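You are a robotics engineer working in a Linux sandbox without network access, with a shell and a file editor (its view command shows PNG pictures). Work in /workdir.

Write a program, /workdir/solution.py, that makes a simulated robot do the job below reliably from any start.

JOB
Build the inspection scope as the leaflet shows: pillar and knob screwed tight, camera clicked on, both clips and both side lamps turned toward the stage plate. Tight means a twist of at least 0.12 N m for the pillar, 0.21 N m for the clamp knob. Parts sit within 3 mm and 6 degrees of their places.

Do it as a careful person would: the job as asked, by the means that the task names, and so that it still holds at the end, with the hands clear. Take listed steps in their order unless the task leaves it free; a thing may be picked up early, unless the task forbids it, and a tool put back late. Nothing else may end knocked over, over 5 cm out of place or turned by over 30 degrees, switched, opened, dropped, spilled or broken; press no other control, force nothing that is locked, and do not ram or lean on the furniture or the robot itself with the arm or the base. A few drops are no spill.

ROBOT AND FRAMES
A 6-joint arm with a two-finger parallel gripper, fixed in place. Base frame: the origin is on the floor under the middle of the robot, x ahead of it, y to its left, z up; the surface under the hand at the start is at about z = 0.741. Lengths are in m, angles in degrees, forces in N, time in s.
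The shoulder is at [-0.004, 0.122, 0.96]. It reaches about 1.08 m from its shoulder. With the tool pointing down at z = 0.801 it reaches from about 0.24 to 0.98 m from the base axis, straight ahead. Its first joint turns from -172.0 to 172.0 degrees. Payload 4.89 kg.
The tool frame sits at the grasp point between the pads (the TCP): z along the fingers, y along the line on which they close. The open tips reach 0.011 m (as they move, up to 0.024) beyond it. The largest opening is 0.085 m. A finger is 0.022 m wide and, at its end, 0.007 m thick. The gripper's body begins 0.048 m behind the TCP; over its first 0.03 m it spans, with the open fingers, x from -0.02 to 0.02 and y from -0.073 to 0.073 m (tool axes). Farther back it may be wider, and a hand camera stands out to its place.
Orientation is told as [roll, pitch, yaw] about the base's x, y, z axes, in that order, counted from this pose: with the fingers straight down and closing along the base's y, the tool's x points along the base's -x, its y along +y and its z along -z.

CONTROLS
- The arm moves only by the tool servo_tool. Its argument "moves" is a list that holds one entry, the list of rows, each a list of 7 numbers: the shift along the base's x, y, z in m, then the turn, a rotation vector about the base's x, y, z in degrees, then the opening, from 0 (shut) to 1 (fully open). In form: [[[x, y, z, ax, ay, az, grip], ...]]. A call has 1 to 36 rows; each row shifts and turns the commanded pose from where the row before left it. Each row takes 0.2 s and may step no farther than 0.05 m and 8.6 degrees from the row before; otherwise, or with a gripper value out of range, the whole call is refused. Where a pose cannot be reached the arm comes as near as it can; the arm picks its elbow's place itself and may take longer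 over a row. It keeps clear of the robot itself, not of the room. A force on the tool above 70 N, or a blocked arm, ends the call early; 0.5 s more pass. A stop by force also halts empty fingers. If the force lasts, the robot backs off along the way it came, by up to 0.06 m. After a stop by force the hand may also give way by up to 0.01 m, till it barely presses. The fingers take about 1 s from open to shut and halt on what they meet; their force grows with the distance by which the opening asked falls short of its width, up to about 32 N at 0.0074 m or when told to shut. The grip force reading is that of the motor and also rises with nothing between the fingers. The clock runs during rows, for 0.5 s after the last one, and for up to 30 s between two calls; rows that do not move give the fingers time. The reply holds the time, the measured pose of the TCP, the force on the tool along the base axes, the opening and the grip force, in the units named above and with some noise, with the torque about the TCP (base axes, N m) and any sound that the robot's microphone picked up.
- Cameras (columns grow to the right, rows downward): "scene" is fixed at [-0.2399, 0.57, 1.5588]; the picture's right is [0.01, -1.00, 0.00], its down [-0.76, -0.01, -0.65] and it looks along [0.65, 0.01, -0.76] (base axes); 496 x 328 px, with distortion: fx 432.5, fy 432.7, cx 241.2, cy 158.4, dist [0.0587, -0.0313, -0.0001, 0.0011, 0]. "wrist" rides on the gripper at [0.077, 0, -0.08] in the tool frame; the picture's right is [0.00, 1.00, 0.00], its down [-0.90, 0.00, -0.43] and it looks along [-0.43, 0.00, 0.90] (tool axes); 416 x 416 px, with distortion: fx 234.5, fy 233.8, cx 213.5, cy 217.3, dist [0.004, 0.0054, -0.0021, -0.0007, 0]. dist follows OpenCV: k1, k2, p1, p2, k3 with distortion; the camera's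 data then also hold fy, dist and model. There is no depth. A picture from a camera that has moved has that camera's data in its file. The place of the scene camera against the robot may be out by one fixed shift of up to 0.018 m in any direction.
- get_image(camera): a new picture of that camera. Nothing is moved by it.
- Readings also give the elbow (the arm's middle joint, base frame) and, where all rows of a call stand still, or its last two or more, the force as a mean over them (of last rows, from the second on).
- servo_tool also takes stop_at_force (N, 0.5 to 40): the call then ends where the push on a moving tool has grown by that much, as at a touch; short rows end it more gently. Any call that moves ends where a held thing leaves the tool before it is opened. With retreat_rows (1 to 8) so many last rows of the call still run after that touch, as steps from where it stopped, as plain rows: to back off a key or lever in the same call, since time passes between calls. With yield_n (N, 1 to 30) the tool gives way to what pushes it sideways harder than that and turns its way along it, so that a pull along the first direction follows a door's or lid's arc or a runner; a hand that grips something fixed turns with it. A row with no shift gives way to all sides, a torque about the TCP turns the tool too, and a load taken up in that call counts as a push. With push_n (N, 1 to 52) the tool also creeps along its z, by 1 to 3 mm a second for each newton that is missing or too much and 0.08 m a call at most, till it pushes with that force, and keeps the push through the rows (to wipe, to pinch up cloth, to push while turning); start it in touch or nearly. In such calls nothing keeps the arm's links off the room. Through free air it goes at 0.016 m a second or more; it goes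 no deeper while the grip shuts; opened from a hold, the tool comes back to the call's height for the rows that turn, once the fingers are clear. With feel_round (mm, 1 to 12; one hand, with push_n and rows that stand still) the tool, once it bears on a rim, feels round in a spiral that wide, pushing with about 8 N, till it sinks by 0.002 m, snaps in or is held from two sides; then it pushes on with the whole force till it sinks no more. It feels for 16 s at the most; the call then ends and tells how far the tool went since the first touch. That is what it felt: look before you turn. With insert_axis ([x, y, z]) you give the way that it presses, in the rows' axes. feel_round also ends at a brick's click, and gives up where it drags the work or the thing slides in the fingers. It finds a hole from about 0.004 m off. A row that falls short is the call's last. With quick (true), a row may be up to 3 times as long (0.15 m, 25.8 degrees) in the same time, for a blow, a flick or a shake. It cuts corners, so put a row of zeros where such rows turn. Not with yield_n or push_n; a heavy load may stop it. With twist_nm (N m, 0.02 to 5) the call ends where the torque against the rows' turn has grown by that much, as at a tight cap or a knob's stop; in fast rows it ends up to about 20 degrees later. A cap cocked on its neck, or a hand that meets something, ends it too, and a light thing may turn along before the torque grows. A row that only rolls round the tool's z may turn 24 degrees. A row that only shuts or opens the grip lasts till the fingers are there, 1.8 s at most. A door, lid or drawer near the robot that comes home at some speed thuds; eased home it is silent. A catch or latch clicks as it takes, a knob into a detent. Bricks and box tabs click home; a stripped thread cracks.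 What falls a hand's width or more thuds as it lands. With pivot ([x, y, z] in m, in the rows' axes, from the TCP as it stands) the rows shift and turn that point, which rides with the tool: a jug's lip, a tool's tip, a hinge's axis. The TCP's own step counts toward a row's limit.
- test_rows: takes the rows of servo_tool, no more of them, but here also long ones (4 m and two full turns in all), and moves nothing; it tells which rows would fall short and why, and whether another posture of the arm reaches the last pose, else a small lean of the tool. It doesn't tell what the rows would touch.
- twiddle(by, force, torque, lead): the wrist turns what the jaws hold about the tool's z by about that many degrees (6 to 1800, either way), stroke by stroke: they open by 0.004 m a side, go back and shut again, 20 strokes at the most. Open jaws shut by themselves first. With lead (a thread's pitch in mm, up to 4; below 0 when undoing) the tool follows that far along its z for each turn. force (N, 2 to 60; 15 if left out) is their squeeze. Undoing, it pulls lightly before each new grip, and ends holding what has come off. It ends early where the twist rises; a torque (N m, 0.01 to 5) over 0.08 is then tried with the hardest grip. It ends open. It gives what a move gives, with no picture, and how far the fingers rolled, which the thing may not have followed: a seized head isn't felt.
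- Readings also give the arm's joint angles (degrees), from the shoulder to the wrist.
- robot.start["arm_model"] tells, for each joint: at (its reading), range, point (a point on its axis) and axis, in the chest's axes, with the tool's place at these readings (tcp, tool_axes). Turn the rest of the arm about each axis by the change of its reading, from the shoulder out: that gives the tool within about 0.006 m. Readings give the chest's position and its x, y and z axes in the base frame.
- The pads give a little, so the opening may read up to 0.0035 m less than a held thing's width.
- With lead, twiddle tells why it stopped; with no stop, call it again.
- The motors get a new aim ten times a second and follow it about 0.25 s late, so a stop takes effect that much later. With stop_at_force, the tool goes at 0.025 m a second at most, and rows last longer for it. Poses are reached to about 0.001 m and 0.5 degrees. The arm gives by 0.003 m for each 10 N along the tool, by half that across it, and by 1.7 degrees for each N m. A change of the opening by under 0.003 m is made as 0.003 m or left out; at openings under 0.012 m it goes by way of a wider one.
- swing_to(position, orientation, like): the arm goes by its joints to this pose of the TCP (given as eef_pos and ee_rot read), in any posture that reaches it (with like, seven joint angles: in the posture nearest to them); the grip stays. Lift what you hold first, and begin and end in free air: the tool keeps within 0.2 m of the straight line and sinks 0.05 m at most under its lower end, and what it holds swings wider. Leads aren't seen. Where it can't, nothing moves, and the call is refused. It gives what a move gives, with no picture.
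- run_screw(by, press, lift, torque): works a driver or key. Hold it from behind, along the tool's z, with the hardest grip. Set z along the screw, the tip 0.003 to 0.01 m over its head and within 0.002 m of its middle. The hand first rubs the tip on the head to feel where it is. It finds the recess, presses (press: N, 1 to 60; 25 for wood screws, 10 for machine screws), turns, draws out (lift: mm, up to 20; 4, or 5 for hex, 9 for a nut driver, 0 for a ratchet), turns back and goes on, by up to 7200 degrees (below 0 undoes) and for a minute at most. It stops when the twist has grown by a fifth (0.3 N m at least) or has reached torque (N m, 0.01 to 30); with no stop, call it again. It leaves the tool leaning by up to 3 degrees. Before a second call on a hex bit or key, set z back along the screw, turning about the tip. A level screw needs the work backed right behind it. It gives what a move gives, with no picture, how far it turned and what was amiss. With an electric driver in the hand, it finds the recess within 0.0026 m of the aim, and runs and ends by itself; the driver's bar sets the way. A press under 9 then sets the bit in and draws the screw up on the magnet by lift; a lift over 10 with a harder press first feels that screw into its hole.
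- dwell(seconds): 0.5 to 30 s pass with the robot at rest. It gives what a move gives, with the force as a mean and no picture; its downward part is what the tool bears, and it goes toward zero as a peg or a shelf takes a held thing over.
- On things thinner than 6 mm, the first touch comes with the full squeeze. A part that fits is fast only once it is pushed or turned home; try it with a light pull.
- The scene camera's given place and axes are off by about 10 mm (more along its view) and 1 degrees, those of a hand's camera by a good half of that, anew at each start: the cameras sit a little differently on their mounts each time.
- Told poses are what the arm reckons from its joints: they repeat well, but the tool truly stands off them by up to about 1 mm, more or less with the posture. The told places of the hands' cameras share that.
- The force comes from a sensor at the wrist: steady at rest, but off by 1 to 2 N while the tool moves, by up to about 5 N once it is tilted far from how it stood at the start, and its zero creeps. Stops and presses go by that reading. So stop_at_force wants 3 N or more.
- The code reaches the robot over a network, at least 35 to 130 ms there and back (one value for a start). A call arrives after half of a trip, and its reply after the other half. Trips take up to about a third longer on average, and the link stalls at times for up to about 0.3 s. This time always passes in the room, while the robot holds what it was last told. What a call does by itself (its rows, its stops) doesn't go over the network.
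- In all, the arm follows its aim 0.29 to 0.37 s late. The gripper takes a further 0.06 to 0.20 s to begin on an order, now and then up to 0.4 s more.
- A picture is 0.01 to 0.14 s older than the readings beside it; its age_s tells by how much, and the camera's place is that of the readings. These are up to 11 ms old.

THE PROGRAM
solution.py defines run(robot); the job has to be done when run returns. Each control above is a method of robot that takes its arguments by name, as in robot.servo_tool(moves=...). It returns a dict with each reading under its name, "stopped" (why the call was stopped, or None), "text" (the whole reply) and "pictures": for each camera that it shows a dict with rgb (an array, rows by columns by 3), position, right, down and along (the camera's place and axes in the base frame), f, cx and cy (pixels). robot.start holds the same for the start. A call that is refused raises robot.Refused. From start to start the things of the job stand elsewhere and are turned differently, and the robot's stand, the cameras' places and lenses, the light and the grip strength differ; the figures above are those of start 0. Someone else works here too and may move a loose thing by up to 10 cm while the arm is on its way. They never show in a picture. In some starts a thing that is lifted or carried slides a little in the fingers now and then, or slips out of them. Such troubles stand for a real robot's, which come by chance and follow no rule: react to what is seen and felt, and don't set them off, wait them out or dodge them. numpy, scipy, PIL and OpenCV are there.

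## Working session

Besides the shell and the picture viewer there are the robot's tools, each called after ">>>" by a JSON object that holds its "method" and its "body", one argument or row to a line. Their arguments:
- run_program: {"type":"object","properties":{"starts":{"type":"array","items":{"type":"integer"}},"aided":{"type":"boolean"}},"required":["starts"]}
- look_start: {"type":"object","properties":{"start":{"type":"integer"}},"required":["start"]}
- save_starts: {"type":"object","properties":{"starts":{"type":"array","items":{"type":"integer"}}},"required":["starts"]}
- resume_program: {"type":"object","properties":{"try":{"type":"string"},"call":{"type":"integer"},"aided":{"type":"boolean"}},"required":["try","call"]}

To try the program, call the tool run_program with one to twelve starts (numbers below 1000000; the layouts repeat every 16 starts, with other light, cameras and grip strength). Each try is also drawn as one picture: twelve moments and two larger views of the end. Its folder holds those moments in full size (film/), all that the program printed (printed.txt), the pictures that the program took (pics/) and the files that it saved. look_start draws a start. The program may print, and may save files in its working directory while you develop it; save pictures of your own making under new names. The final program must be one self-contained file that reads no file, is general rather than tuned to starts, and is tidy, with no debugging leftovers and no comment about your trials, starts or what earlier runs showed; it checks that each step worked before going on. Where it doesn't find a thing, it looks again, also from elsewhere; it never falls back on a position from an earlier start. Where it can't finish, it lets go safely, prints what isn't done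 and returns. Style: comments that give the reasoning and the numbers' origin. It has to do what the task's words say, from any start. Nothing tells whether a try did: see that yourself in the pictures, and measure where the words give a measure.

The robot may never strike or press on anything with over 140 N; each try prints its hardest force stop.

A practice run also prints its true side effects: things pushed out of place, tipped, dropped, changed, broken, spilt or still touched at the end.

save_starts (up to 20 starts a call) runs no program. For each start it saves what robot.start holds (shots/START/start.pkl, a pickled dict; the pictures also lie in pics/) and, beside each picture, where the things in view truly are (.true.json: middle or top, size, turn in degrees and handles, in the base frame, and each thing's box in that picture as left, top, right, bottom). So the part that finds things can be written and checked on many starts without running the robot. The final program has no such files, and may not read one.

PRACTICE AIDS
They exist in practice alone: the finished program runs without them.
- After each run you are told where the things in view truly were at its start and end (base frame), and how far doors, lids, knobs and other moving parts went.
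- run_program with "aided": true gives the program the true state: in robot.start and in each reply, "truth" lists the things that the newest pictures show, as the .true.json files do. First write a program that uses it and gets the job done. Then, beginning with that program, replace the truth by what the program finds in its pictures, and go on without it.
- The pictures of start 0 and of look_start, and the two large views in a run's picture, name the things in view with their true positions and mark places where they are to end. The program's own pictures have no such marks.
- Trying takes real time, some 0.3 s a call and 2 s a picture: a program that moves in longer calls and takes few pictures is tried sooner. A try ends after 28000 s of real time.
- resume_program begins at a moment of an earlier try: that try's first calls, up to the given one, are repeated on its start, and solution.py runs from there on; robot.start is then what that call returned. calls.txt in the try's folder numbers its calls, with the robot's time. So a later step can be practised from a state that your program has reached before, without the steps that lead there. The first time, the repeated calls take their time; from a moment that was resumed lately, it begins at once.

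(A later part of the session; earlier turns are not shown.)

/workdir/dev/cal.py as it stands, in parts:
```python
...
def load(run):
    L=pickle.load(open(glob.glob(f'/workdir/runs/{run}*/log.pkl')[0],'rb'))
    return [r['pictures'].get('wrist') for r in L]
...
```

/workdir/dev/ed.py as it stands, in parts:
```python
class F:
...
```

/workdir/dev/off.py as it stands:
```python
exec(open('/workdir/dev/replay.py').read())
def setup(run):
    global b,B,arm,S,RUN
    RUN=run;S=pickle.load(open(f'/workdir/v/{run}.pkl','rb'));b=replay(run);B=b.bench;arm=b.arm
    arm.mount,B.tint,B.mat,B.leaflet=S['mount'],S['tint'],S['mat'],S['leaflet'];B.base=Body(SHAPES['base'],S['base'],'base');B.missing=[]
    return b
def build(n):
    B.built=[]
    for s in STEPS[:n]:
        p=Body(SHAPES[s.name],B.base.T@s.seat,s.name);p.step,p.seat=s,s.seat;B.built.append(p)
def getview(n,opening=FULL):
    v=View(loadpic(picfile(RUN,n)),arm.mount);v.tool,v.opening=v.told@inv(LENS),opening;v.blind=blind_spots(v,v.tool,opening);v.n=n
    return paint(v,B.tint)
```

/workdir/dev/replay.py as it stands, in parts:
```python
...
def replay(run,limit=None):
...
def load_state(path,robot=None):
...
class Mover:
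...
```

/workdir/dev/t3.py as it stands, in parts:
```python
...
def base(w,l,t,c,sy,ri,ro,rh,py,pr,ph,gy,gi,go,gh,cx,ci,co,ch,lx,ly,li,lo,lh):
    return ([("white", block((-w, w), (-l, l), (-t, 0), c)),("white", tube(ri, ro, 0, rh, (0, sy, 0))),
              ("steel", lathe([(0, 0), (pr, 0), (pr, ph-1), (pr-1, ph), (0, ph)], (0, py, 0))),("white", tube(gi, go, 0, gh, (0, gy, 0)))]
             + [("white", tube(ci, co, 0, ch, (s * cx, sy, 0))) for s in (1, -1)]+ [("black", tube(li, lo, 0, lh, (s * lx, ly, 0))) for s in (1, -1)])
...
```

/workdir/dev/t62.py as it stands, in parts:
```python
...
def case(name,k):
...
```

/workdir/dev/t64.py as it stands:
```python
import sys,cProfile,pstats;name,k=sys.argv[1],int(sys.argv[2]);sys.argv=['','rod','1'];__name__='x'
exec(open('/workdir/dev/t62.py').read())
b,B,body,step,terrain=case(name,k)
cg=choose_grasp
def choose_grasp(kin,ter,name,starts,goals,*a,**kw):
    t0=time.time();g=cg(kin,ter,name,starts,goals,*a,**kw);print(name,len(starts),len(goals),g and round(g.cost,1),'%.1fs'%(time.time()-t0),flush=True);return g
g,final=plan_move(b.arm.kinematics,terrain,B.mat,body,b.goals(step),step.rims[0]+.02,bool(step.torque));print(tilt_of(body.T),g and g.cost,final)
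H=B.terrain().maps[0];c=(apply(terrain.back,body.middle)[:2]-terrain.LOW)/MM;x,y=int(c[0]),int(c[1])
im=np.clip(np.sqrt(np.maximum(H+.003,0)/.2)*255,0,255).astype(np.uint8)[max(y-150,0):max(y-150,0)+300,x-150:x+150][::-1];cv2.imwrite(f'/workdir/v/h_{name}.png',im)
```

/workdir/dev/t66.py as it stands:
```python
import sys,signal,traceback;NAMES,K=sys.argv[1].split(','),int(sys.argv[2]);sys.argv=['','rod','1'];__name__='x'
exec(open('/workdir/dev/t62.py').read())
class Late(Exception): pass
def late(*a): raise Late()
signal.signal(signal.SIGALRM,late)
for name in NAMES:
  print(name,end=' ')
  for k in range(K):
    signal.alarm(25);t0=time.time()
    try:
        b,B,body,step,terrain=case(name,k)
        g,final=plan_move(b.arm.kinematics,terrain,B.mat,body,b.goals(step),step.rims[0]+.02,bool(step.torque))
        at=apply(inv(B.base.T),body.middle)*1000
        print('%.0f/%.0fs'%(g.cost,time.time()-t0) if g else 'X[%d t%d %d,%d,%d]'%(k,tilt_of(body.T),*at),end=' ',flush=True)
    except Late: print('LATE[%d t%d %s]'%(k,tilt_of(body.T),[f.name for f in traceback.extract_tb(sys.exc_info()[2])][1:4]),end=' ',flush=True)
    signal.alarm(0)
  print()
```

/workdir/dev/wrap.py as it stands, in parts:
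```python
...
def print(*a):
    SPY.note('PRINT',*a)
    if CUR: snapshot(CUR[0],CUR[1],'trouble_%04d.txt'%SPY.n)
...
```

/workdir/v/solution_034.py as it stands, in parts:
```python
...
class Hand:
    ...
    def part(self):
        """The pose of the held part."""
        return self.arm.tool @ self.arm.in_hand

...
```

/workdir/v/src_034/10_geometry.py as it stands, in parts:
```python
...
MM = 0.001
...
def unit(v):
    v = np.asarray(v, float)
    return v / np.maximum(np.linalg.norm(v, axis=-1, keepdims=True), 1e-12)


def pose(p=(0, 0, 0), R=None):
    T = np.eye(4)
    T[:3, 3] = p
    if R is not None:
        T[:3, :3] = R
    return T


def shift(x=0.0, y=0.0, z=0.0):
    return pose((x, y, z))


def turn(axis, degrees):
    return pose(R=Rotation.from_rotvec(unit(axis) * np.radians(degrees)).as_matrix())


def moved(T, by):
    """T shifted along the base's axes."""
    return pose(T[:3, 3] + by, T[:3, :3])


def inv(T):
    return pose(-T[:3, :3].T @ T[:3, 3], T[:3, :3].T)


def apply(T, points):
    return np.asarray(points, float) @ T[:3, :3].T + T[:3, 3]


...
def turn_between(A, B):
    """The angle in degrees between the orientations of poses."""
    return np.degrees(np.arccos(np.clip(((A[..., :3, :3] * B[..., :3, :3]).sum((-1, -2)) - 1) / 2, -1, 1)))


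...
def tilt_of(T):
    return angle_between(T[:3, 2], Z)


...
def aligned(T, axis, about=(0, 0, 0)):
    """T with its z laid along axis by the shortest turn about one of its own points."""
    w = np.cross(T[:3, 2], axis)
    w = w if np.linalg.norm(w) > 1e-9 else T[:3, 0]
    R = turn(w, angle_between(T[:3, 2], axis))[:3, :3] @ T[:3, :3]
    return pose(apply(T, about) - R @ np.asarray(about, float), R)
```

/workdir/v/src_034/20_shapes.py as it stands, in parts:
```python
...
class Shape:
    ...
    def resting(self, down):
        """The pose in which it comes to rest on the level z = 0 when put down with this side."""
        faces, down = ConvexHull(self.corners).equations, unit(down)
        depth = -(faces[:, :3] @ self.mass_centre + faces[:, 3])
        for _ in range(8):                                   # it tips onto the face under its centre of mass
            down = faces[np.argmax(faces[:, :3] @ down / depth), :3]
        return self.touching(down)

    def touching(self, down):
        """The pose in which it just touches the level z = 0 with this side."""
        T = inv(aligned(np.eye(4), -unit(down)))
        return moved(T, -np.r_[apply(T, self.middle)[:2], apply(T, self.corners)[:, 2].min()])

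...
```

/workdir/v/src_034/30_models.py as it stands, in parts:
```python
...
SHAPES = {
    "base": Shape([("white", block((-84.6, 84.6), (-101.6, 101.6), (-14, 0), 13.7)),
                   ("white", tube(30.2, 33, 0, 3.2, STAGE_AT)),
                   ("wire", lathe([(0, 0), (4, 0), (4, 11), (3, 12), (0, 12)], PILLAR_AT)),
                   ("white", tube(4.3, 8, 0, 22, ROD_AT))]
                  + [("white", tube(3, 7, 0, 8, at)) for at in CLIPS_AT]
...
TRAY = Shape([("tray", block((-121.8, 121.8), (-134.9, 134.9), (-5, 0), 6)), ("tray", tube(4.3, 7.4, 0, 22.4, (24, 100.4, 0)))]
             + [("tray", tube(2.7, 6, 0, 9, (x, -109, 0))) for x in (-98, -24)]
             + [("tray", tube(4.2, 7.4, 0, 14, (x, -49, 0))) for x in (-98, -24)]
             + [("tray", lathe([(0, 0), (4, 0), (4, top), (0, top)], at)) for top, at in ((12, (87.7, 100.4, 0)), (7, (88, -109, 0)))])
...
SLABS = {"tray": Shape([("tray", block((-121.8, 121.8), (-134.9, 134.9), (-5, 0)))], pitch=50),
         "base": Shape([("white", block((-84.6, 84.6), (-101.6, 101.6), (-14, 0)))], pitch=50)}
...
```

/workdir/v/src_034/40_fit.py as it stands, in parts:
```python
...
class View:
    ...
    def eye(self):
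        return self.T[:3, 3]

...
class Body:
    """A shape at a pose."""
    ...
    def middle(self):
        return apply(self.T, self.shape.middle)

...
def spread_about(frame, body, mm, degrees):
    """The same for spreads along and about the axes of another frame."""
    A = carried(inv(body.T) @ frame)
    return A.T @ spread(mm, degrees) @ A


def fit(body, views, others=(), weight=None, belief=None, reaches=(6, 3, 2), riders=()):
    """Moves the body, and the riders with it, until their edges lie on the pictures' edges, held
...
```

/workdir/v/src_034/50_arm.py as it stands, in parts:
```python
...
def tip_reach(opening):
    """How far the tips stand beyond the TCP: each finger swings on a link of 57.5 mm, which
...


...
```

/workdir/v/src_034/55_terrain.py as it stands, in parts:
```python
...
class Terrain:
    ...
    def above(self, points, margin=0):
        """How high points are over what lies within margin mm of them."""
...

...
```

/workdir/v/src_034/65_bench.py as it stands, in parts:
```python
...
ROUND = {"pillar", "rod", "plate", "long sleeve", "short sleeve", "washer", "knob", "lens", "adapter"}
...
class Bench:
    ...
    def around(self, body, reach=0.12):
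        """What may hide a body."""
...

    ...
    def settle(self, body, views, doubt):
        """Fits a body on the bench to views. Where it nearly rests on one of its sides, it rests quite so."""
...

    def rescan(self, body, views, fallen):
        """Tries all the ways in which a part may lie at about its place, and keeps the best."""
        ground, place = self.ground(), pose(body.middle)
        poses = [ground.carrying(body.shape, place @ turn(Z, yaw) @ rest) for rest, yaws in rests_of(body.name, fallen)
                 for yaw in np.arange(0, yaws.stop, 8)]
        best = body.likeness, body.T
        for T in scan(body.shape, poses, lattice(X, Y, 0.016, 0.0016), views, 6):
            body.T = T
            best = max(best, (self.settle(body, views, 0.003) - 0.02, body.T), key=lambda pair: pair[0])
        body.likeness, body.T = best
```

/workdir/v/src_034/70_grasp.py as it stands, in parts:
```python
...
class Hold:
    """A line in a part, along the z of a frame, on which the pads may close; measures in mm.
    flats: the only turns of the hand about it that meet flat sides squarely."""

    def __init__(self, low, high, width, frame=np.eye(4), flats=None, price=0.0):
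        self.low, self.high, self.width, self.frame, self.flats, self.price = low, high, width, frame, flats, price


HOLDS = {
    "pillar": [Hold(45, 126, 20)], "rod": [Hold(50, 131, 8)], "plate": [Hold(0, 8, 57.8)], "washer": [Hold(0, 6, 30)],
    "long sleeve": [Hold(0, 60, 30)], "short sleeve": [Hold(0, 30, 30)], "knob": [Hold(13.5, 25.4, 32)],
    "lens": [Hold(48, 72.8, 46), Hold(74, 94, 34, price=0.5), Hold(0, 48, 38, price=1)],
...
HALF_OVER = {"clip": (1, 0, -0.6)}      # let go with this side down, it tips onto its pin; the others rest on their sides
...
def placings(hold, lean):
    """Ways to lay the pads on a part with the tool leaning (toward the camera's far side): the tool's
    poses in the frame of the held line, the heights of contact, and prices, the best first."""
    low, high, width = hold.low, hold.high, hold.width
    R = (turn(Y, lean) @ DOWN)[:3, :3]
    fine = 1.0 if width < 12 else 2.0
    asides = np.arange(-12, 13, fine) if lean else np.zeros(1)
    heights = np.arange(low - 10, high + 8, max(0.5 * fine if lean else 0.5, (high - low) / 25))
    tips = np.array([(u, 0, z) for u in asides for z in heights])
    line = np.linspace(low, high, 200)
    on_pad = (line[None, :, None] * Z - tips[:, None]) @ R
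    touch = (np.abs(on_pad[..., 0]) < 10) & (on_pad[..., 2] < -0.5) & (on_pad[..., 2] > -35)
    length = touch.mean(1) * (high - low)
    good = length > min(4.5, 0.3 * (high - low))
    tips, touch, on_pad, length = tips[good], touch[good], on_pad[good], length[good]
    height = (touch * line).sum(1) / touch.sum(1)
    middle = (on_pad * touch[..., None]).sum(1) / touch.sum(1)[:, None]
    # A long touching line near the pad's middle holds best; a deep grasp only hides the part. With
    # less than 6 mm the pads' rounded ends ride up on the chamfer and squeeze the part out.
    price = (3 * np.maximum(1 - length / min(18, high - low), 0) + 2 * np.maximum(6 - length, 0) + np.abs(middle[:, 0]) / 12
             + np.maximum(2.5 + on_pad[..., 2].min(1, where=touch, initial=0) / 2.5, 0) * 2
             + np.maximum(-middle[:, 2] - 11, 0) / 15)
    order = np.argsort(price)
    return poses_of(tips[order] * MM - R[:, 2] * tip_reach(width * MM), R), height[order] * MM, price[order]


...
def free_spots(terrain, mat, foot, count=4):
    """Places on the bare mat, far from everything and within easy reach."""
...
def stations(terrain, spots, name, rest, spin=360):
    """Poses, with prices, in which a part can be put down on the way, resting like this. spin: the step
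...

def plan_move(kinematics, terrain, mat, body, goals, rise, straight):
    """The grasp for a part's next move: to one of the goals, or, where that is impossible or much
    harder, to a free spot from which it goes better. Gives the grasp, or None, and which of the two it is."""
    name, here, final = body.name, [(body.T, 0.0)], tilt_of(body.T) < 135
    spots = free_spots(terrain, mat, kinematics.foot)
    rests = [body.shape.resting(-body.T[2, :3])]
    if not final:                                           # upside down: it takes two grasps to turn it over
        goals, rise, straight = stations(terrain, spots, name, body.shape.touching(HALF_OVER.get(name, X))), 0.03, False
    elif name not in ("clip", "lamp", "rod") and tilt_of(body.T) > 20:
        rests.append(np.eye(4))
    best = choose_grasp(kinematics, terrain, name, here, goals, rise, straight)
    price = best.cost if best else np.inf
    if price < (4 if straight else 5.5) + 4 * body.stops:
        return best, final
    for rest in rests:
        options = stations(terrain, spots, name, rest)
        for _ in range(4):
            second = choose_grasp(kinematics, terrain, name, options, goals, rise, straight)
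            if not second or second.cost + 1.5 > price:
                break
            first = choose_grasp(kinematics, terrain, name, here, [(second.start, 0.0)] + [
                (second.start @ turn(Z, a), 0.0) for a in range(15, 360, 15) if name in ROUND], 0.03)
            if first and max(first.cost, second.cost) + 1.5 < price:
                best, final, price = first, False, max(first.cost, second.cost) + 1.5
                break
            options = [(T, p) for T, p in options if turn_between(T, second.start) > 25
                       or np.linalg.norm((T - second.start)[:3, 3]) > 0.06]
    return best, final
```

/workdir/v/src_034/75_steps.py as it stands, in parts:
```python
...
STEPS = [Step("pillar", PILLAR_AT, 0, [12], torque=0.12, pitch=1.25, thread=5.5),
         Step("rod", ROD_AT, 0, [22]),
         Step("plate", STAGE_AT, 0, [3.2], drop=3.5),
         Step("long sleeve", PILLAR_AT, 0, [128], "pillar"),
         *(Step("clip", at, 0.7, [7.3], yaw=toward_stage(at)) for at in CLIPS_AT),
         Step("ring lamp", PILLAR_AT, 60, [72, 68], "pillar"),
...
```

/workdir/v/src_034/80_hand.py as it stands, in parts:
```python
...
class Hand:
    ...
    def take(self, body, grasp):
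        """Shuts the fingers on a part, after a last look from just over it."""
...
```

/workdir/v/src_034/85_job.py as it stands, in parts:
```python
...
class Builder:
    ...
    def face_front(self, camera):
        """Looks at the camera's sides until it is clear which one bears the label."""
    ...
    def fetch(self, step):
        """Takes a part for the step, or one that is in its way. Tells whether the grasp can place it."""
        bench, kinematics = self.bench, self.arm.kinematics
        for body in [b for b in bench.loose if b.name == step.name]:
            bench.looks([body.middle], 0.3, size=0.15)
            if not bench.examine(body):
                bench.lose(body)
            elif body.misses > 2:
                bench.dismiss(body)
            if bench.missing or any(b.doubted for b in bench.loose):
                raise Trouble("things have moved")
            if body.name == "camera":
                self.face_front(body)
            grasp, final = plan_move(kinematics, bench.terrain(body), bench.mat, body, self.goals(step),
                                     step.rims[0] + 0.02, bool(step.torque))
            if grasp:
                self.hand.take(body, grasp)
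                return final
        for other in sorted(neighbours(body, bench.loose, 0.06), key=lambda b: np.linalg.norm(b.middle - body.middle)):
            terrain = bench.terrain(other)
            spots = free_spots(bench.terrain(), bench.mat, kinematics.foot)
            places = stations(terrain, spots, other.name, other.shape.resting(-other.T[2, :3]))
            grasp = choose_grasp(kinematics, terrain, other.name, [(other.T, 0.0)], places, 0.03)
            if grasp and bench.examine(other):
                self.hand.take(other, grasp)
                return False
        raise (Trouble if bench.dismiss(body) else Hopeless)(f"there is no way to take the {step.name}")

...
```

```bash
cd /workdir; export OMP_NUM_THREADS=1 OPENBLAS_NUM_THREADS=1
cat > dev/t68.py <<'E'
exec(open('/workdir/dev/off.py').read())
setup('034_start75');build(1)
for n in (122,128,162):
    v=getview(n,.018);T=inv(B.base.T)@v.tool
    print(n,'tcp',T[:3,3]*1000,'z',T[:3,2],'y',T[:3,1],'x',T[:3,0],'lean %.0f'%(180-tilt_of(T)))
    for back in (.02,.025,.03,.035): print('   tip',back,apply(T,(0,0,back+tip_reach(.008)))*1000, 'corners',apply(T,[(s*.011,0,back+tip_reach(.008)) for s in (-1,1)]).ravel()*1000)
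E
python dev/t68.py
```

```text
122 tcp [ 98.74 119.58  39.33] z [-0.35 -0.29 -0.89] y [-0.8   0.59  0.12] x [-0.49 -0.76  0.43] lean 27
   tip 0.02 [ 83.22 106.86  -0.36] corners [ 88.59 115.19  -5.13  77.86  98.52   4.4 ]
   tip 0.025 [ 81.48 105.43  -4.83] corners [ 86.85 113.76  -9.59  76.11  97.09  -0.06]
   tip 0.03 [ 79.73 104.    -9.29] corners [ 85.1  112.33 -14.06  74.37  95.67  -4.52]
   tip 0.035 [ 77.99 102.57 -13.75] corners [ 83.36 110.9  -18.52  72.62  94.24  -8.98]
128 tcp [ 91.58 112.73  39.87] z [-0.35 -0.29 -0.89] y [-0.79  0.59  0.12] x [-0.49 -0.75  0.44] lean 27
   tip 0.02 [75.97 99.85  0.26] corners [ 81.42 108.1   -4.57  70.53  91.6    5.09]
   tip 0.025 [74.22 98.4  -4.19] corners [ 79.66 106.65  -9.02  68.77  90.15   0.64]
   tip 0.03 [72.46 96.95 -8.64] corners [ 77.91 105.2  -13.47  67.02  88.7   -3.81]
   tip 0.035 [ 70.71  95.5  -13.1 ] corners [ 76.15 103.75 -17.92  65.27  87.25  -8.27]
162 tcp [ 85.53 123.48  36.58] z [ 0.02 -0.08 -1.  ] y [0.98 0.21 0.  ] x [-0.21  0.97 -0.08] lean 5
   tip 0.02 [ 86.34 119.87  -7.74] corners [ 88.67 109.16  -6.82  84.02 130.58  -8.65]
   tip 0.025 [ 86.44 119.47 -12.72] corners [ 88.76 108.75 -11.81  84.11 130.18 -13.64]
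   tip 0.03 [ 86.53 119.06 -17.7 ] corners [ 88.85 108.35 -16.79  84.2  129.77 -18.62]
   tip 0.035 [ 86.62 118.66 -22.69] corners [ 88.94 107.94 -21.77  84.3  129.37 -23.6 ]
```

```bash
cd /workdir; cat dev/ed.py; cat > /tmp/e.py <<'E'
exec(open('/workdir/dev/ed.py').read())
f=F('src/70_grasp.py')
s=open('/workdir/src/70_grasp.py').read()
a=s.index('def plan_move(')
new='''def ledges(terrain, slabs, rest):
    """The same for the lying rod, on the tray or the base with its upper third out over the edge.
    Leaning pads can't take it off flat ground: their corners touch down before they cover it."""
    lying, found = turn(Z, -np.degrees(np.arctan2(rest[1, 2], rest[0, 2]))) @ rest, []
    for slab, side, along, yaw in itertools.product(slabs, range(4), np.linspace(-0.7, 0.7, 5), (-30, 0, 30)):
        x, y = np.roll(SLABS[slab.name].corners.max(0)[:2], side)
        T = aligned(slab.T, Z) @ turn(Z, 90 * side) @ shift(x, along * y) @ turn(Z, yaw) @ shift(x=-0.022) @ lying
        if terrain.above(apply(T, SHAPES["rod"].sparse), 7).min() > -0.5 * MM:
            found.append((T, 0.0))
    return found


def cheapest(grasps):
    return min(filter(None, grasps), key=lambda grasp: grasp.cost, default=None)


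def plan_move(kinematics, bench, body, goals, rise, straight):
    """The grasp for a part's next move: to one of the goals, or, where that is impossible or much
    harder, to a free spot from which it goes better. Gives the grasp, or None, and which of the two it is."""
    name, terrain, poses = body.name, bench.terrain(body), [body.T]
    if name == "rod":                                       # its ends are alike
        poses = [T for T in (body.T, body.T @ shift(z=0.132) @ turn(X, 180)) if tilt_of(T) < 135]
    spots, final = free_spots(terrain, bench.mat, kinematics.foot), tilt_of(poses[0]) < 135
    moves = [([(T, 0.0)], body.shape.resting(-T[2, :3])) for T in poses]      # from where, and to rest how
    if not final:                                           # upside down: it takes two grasps to turn it over
        goals, rise, straight = stations(terrain, spots, name, body.shape.touching(HALF_OVER.get(name, X))), 0.03, False
    elif name not in ("clip", "lamp", "rod") and tilt_of(body.T) > 20:
        moves.append(([(body.T, 0.0)], np.eye(4)))
    best = cheapest(choose_grasp(kinematics, terrain, name, [(T, 0.0)], goals, rise, straight) for T in poses)
    price = best.cost if best else np.inf
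    if price < (4 if straight else 5.5) + 4 * body.stops:
        return best, final
    for here, rest in moves:
        options = (ledges(terrain, filter(None, (bench.tray, bench.base)), rest) if name == "rod" and tilt_of(rest) > 45
                   else stations(terrain, spots, name, rest))
        for _ in range(4):
            second = choose_grasp(kinematics, terrain, name, options, goals, rise, straight)
            if not second or second.cost + 1.5 > price:
                break
            first = choose_grasp(kinematics, terrain, name, here, [(second.start, 0.0)] + [
                (second.start @ turn(Z, a), 0.0) for a in range(15, 360, 15) if name in ROUND], 0.03)
            if first and max(first.cost, second.cost) + 1.5 < price:
                best, final, price = first, False, max(first.cost, second.cost) + 1.5
                break
            options = [(T, p) for T, p in options if turn_between(T, second.start) > 25
                       or np.linalg.norm((T - second.start)[:3, 3]) > 0.06]
    if best is None and body.stops < 2:                     # any free spot is better than a tight one
        return cheapest(choose_grasp(kinematics, terrain, name, here, stations(terrain, spots, name, rest), 0.03)
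                        for here, rest in moves), False
    return best, final
'''
open('/workdir/src/70_grasp.py','w').write(s[:a]+new)

def rep(p,a,b):
    s=open(p).read();assert s.count(a)==1,(p,a);open(p,'w').write(s.replace(a,b))
rep('/workdir/src/85_job.py','''                self.face_front(body)
            grasp, final = plan_move(kinematics, bench.terrain(body), bench.mat, body, self.goals(step),
                                     step.rims[0] + 0.02, bool(step.torque))
            if grasp:
                self.hand.take(body, grasp)
''','''                self.face_front(body)
            elif body.name == "rod" and 45 < tilt_of(body.T) < 135:
                bench.lay(body)
            grasp, final = plan_move(kinematics, bench, body, self.goals(step), step.rims[0] + 0.02, bool(step.torque))
            if grasp:
                body.T = grasp.start
                self.hand.take(body, grasp)
''')
rep('/workdir/src/65_bench.py','''    def rescan(self, body, views, fallen):
''','''    def lay(self, rod):
        """Shine and shadow mislead the fit of the lying rod's height by up to its radius. So it is laid
        on what is under it: on the two points whose chord passes highest under its middle."""
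        along = np.linspace(-0.065, 0.065, 44)
        axis = rod.middle + along[:, None] * rod.T[:3, 2]
        floor = axis[:, 2] - self.terrain(rod).above(axis) + 0.004
        slopes = (floor[22:] - floor[:22, None]) / (along[22:] - along[:22, None])
        height, slope = max(zip((floor[22:] - slopes * along[22:]).ravel(), slopes.ravel()))
        if np.abs(height + slope * along - axis[:, 2]).max() < 7 * MM:      # else it leans on something
            T = aligned(rod.T, unit(unit(rod.T[:3, 2] * (1, 1, 0)) + Z * slope), rod.shape.middle)
            rod.T = moved(T, Z * (height - rod.middle[2]))
            weight = spread_about(pose(rod.middle), rod, (4, 4, 0.05), (0.02, 0.02, 10))
            fit(rod, self.close_views, self.around(rod), weight, reaches=(3, 2, 2))

    def rescan(self, body, views, fallen):
''')
E
python /tmp/e.py; cat src/*.py > v/next.py; python dev/undef.py v/next.py | grep -v "unused local"
sed -i 's/plan_move(b.arm.kinematics,terrain,B.mat,body/plan_move(b.arm.kinematics,B,body/' dev/t62.py dev/t64.py dev/t66.py dev/t44.py
export OMP_NUM_THREADS=1 OPENBLAS_NUM_THREADS=1
cat > dev/t69.py <<'E'
import sys;K=eval(sys.argv[2]);NAME=sys.argv[1];sys.argv=['','rod','1'];__name__='x'
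exec(open('/workdir/dev/t62.py').read())
for k in K:
    b,B,body,step,terrain=case(NAME,k);s='';t0=time.time()
    for m in range(5):
        if NAME=='rod':
            T=body.T;B.close_views=[];fit0=fit;fit=lambda *a,**k:0;B.lay(body);fit=fit0;s+='(lay %.1f) '%(1000*np.abs(apply(T,body.shape.corners)-apply(body.T,body.shape.corners)).max())
        g,final=plan_move(b.arm.kinematics,B,body,b.goals(step),step.rims[0]+.02,bool(step.torque))
        if not g: s+='X';break
        s+='%.1f h%.0f lean %.0f>%.0f '%(g.cost,g.contact[2,3]*1000,180-tilt_of(g.start@g.T),180-tilt_of(g.goal@g.T))
        if final: s+='ok';break
        s+='-> %s '%(apply(inv(B.base.T)@g.goal,body.shape.middle)*1000).round()
        body.T=g.goal;body.stops+=1
    print(k,s,'%.0fs'%(time.time()-t0),flush=True)
E
(timeout 280 python dev/t69.py rod "range(0,16,2)" > v/t64.txt 2>&1 &); timeout 280 python dev/t69.py rod "range(1,16,2)"; sleep 5; cat v/t64.txt
```

```text
class F:
    def __init__(s,p): s.p='/workdir/'+p;s.s=open(s.p).read()
    def rep(s,a,b):
        assert s.s.count(a)==1,(s.s.count(a),a)
        s.s=s.s.replace(a,b);s.w();return s
    def between(s,a,b,new):
        assert s.s.count(a)==1,(s.s.count(a),a)
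        i=s.s.index(a);j=s.s.index(b,i) if b else len(s.s);s.s=s.s[:i]+new+s.s[j:];s.w();return s
    def w(s): open(s.p,'w').write(s.s)
unused globals ['run']
unused attrs set() {'__init__'}
1 (lay 0.0) 6.6 h76 lean 10>10 -> [-63. -71.   4.] (lay 0.1) 10.2 h128 lean 40>50 ok 31s
3 (lay 0.0) 3.9 h76 lean 0>0 -> [ 63. -71.   4.] (lay 0.1) 5.7 h96 lean 45>45 ok 6s
5 (lay 0.2) 5.7 h117 lean 5>5 -> [ 258. -173.   -5.] (lay 0.2) 5.8 h106 lean 45>45 ok 7s
7 (lay 0.0) 3.5 h99 lean 45>45 ok 1s
9 (lay 0.0) X 59s
11 (lay 0.0) 3.9 h69 lean 0>0 -> [ 63. -71.   4.] (lay 0.1) 5.7 h96 lean 45>45 ok 7s
13 (lay 0.0) 4.4 h95 lean 0>0 -> [-66. -82.   4.] (lay 0.4) 5.6 h106 lean 45>45 ok 7s
15 (lay 0.0) 4.0 h92 lean 0>0 -> [-30.  80.   4.] (lay 0.0) 3.7 h99 lean 45>45 ok 3s
0 (lay 0.1) 11.0 h128 lean 40>50 ok 21s
2 (lay 0.1) 8.7 h105 lean 10>10 -> [66. 82.  4.] (lay 0.3) 12.7 h128 lean 65>25 ok 75s
4 (lay 0.0) 3.8 h95 lean 5>5 -> [-63. -71.   4.] (lay 0.1) 9.1 h96 lean 50>40 ok 23s
```

```bash
cd /workdir; export OMP_NUM_THREADS=1 OPENBLAS_NUM_THREADS=1
cat > dev/t61.py <<'E'
exec(open('/workdir/dev/off.py').read())
setup('034_start75');build(1)
B.tray=Body(TRAY,S['tray'],'tray');B.wall_margin,B.leaflet_margin=.006,.004
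T0=pickle.load(open('/workdir/v/rod75.pkl','rb'))
step=STEPS[1]
def ends(T): return apply(inv(B.base.T)@T,[(0,0,0),(0,0,.132)]).ravel()*1000
T1=B.base.T@pose((.0094,.0023,.005))@aligned(np.eye(4),unit([77.6,106.8,0]))
for T,ns in ((T0@shift(z=.132)@turn(X,180),(171,173,175,177)),(T0,(181,183)),(T1,(113,115,117,119))):
    v=[getview(n,.018) for n in ns];rod=Body(SHAPES['rod'],T,'rod');B.loose=[rod];B.settle(rod,v,.006);B.close_views=v
    print('fit',ends(rod.T));B.lay(rod);print('laid',ends(rod.T));t0=time.time()
    for m in range(3):
        g,final=plan_move(arm.kinematics,B,rod,b.goals(step),step.rims[0]+.02,False)
        if not g: print('X');break
        T=inv(B.base.T)@g.start@g.T
        print('  %.1f h%.0f lean %.0f>%.0f'%(g.cost,g.contact[2,3]*1000,180-tilt_of(g.start@g.T),180-tilt_of(g.goal@g.T)),final,'tips',apply(T,(0,0,tip_reach(.008)))*1000,'to',ends(g.goal),'%.0fs'%(time.time()-t0))
        if final: break
        rod.T=g.goal;rod.stops+=1
E
timeout 200 python dev/t61.py; cat v/t64.txt
```

```text
fit [ 81.24 131.73 -10.01 109.7    2.83  -9.83]
laid [ 81.38 131.75  -9.49 109.54   2.79  -9.5 ]
  6.2 h121 lean 0>0 False tips [ 83.72 121.   -10.49] to [ -3.4  -71.12   3.98 128.6  -71.12   3.98] 16s
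  5.8 h96 lean 45>45 True tips [ 85.2  -71.12   5.98] to [  0.  88.   0.   0.  88. 132.] 17s
fit [109.99   3.29 -11.25  81.54 132.18 -11.37]
laid [110.9    3.46  -9.41  82.79 132.43  -9.42]
  5.8 h119 lean 5>5 False tips [ 85.13 121.68 -10.42] to [ -3.4  -71.12   3.98 128.6  -71.12   3.98] 8s
  5.8 h96 lean 45>45 True tips [ 85.2  -71.12   5.98] to [  0.  88.   0.   0.  88. 132.] 9s
fit [ 10.24   2.25   5.85  85.23 110.81   2.02]
laid [  9.8    2.58   7.44  86.22 110.14   3.55]
  7.9 h109 lean 48>40 True tips [27.49 27.48 10.54] to [  0.  88.   0.   0.  88. 132.] 8s
0 (lay 0.1) 11.0 h128 lean 40>50 ok 21s
2 (lay 0.1) 8.7 h105 lean 10>10 -> [66. 82.  4.] (lay 0.3) 12.7 h128 lean 65>25 ok 75s
4 (lay 0.0) 3.8 h95 lean 5>5 -> [-63. -71.   4.] (lay 0.1) 9.1 h96 lean 50>40 ok 23s
6 (lay 0.0) 5.1 h111 lean 0>0 -> [-63. -71.   4.] (lay 0.1) 6.4 h96 lean 50>40 ok 14s
8 (lay 0.0) 5.0 h94 lean 5>5 -> [-66.  82.   4.] (lay 0.3) 10.4 h128 lean 40>50 ok 41s
```

```bash
cd /workdir; pkill -f t69; cat > /tmp/e.py <<'E'
exec(open('/workdir/dev/ed.py').read())
f=F('src/70_grasp.py')
f.rep('''    flats: the only turns of the hand about it that meet flat sides squarely."""

    def __init__(self, low, high, width, frame=np.eye(4), flats=None, price=0.0):
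        self.low, self.high, self.width, self.frame, self.flats, self.price = low, high, width, frame, flats, price
''','''    flats: the only turns of the hand about it that meet flat sides squarely. bite: how far the tips
    should pass a line that lies close over the ground, lest they shut on top of the part."""

    def __init__(self, low, high, width, frame=np.eye(4), flats=None, price=0.0, bite=0.0):
        self.low, self.high, self.width, self.frame, self.flats = low, high, width, frame, flats
        self.price, self.bite = price, bite
''')
f.rep('''    "pillar": [Hold(45, 126, 20)], "rod": [Hold(50, 131, 8)], "plate": [Hold(0, 8, 57.8)], "washer": [Hold(0, 6, 30)],
''','''    "pillar": [Hold(45, 126, 20)], "rod": [Hold(50, 131, 8, bite=3)],
    "plate": [Hold(0, 8, 57.8)], "washer": [Hold(0, 6, 30)],
''')
f.rep('''    middle = (on_pad * touch[..., None]).sum(1) / touch.sum(1)[:, None]
''','''    middle = (on_pad * touch[..., None]).sum(1) / touch.sum(1)[:, None]
    depth = -on_pad[..., 2].min(1, where=touch, initial=0)
''')
f.rep('''             + np.maximum(2.5 + on_pad[..., 2].min(1, where=touch, initial=0) / 2.5, 0) * 2
''','''             + 2 * np.maximum(2.5 - depth / 2.5, 0) + 2 * np.maximum(hold.bite - depth, 0)
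''')
E
python /tmp/e.py; export OMP_NUM_THREADS=1 OPENBLAS_NUM_THREADS=1
cat > dev/t70.py <<'E'
# the plans for parts as laid out: old against new
exec(open('/workdir/dev/replay.py').read())
old={};exec(open('/workdir/v/solution_034.py').read(),old)
for run in ('028_start56','027_start20','026_start31'):
  for i,step in enumerate(STEPS):
    if step.name in('long sleeve',) or (run!='028_start56' and step.name not in('rod','clip','lamp')): continue
    b,_=load_state(f'/workdir/runs/{run}/state_{i:02d}.txt',Mover());B=b.bench
    body=[p for p in B.loose if p.name==step.name][0];a=b.goals(step),step.rims[0]+.02,bool(step.torque)
    g,f=plan_move(b.arm.kinematics,B,body,*a);h,e=old['plan_move'](b.arm.kinematics,B.terrain(body),B.mat,body,*a)
    print(run,step.name,f==e and np.allclose(g.T,h.T) and np.allclose(g.goal,h.goal) and np.allclose(g.start,body.T),f,'%.1f'%g.cost,flush=True)
E
(timeout 150 python dev/t70.py > v/t64.txt 2>&1 &); timeout 200 python dev/t61.py; cat v/t64.txt
```

```text
fit [ 81.24 131.73 -10.01 109.7    2.83  -9.83]
laid [ 81.38 131.75  -9.49 109.54   2.79  -9.5 ]
  7.8 h118 lean 0>15 False tips [ 84.41 117.84 -12.49] to [ -3.4  -71.12   3.98 128.6  -71.12   3.98] 15s
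  5.8 h96 lean 45>45 True tips [ 85.2  -71.12   5.98] to [  0.  88.   0.   0.  88. 132.] 16s
fit [109.99   3.29 -11.25  81.54 132.18 -11.37]
laid [110.9    3.46  -9.41  82.79 132.43  -9.42]
  6.7 h118 lean 5>5 False tips [ 85.82 118.51 -11.42] to [ -3.4  -71.12   3.98 128.6  -71.12   3.98] 14s
  5.8 h96 lean 45>45 True tips [ 85.2  -71.12   5.98] to [  0.  88.   0.   0.  88. 132.] 15s
fit [ 10.24   2.25   5.85  85.23 110.81   2.02]
laid [  9.8    2.58   7.44  86.22 110.14   3.55]
  7.9 h109 lean 48>40 True tips [27.49 27.48 10.54] to [  0.  88.   0.   0.  88. 132.] 8s
028_start56 pillar True True 0.1
028_start56 rod True True 1.2
028_start56 plate True True 7.7
028_start56 clip True True 1.4
028_start56 clip True False 3.5
```

```bash
cd /workdir; sleep 75; cat v/t64.txt; cat src/*.py > solution.py; cp solution.py v/solution_035.py; python dev/undef.py solution.py | grep -v "unused local"; python -c "import ast;ast.parse(open('solution.py').read())"; diff v/solution_034.py solution.py | grep -c '^[<>]'; awk 'length>135' solution.py | wc -l
```

```text
028_start56 pillar True True 0.1
028_start56 rod True True 1.2
028_start56 plate True True 7.7
028_start56 clip True True 1.4
028_start56 clip True False 3.5
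028_start56 ring lamp True True 1.9
028_start56 short sleeve True True 1.7
028_start56 lens arm True True 0.0
028_start56 washer True True 0.2
028_start56 knob True False 0.7
028_start56 lamp True True 7.0
028_start56 lamp True False 3.3
028_start56 lens True True 0.0
028_start56 adapter True True 0.5
028_start56 camera True True 2.6
027_start20 rod True True 0.7
027_start20 clip True True 0.6
027_start20 clip True False 3.5
027_start20 lamp True False 13.0
027_start20 lamp True True 7.9
026_start31 rod True True 0.6
026_start31 clip True True 0.9
026_start31 clip True True 2.8
026_start31 lamp True True 7.8
026_start31 lamp True True 7.0
unused globals ['run']
unused attrs set() {'__init__'}
72
2
```

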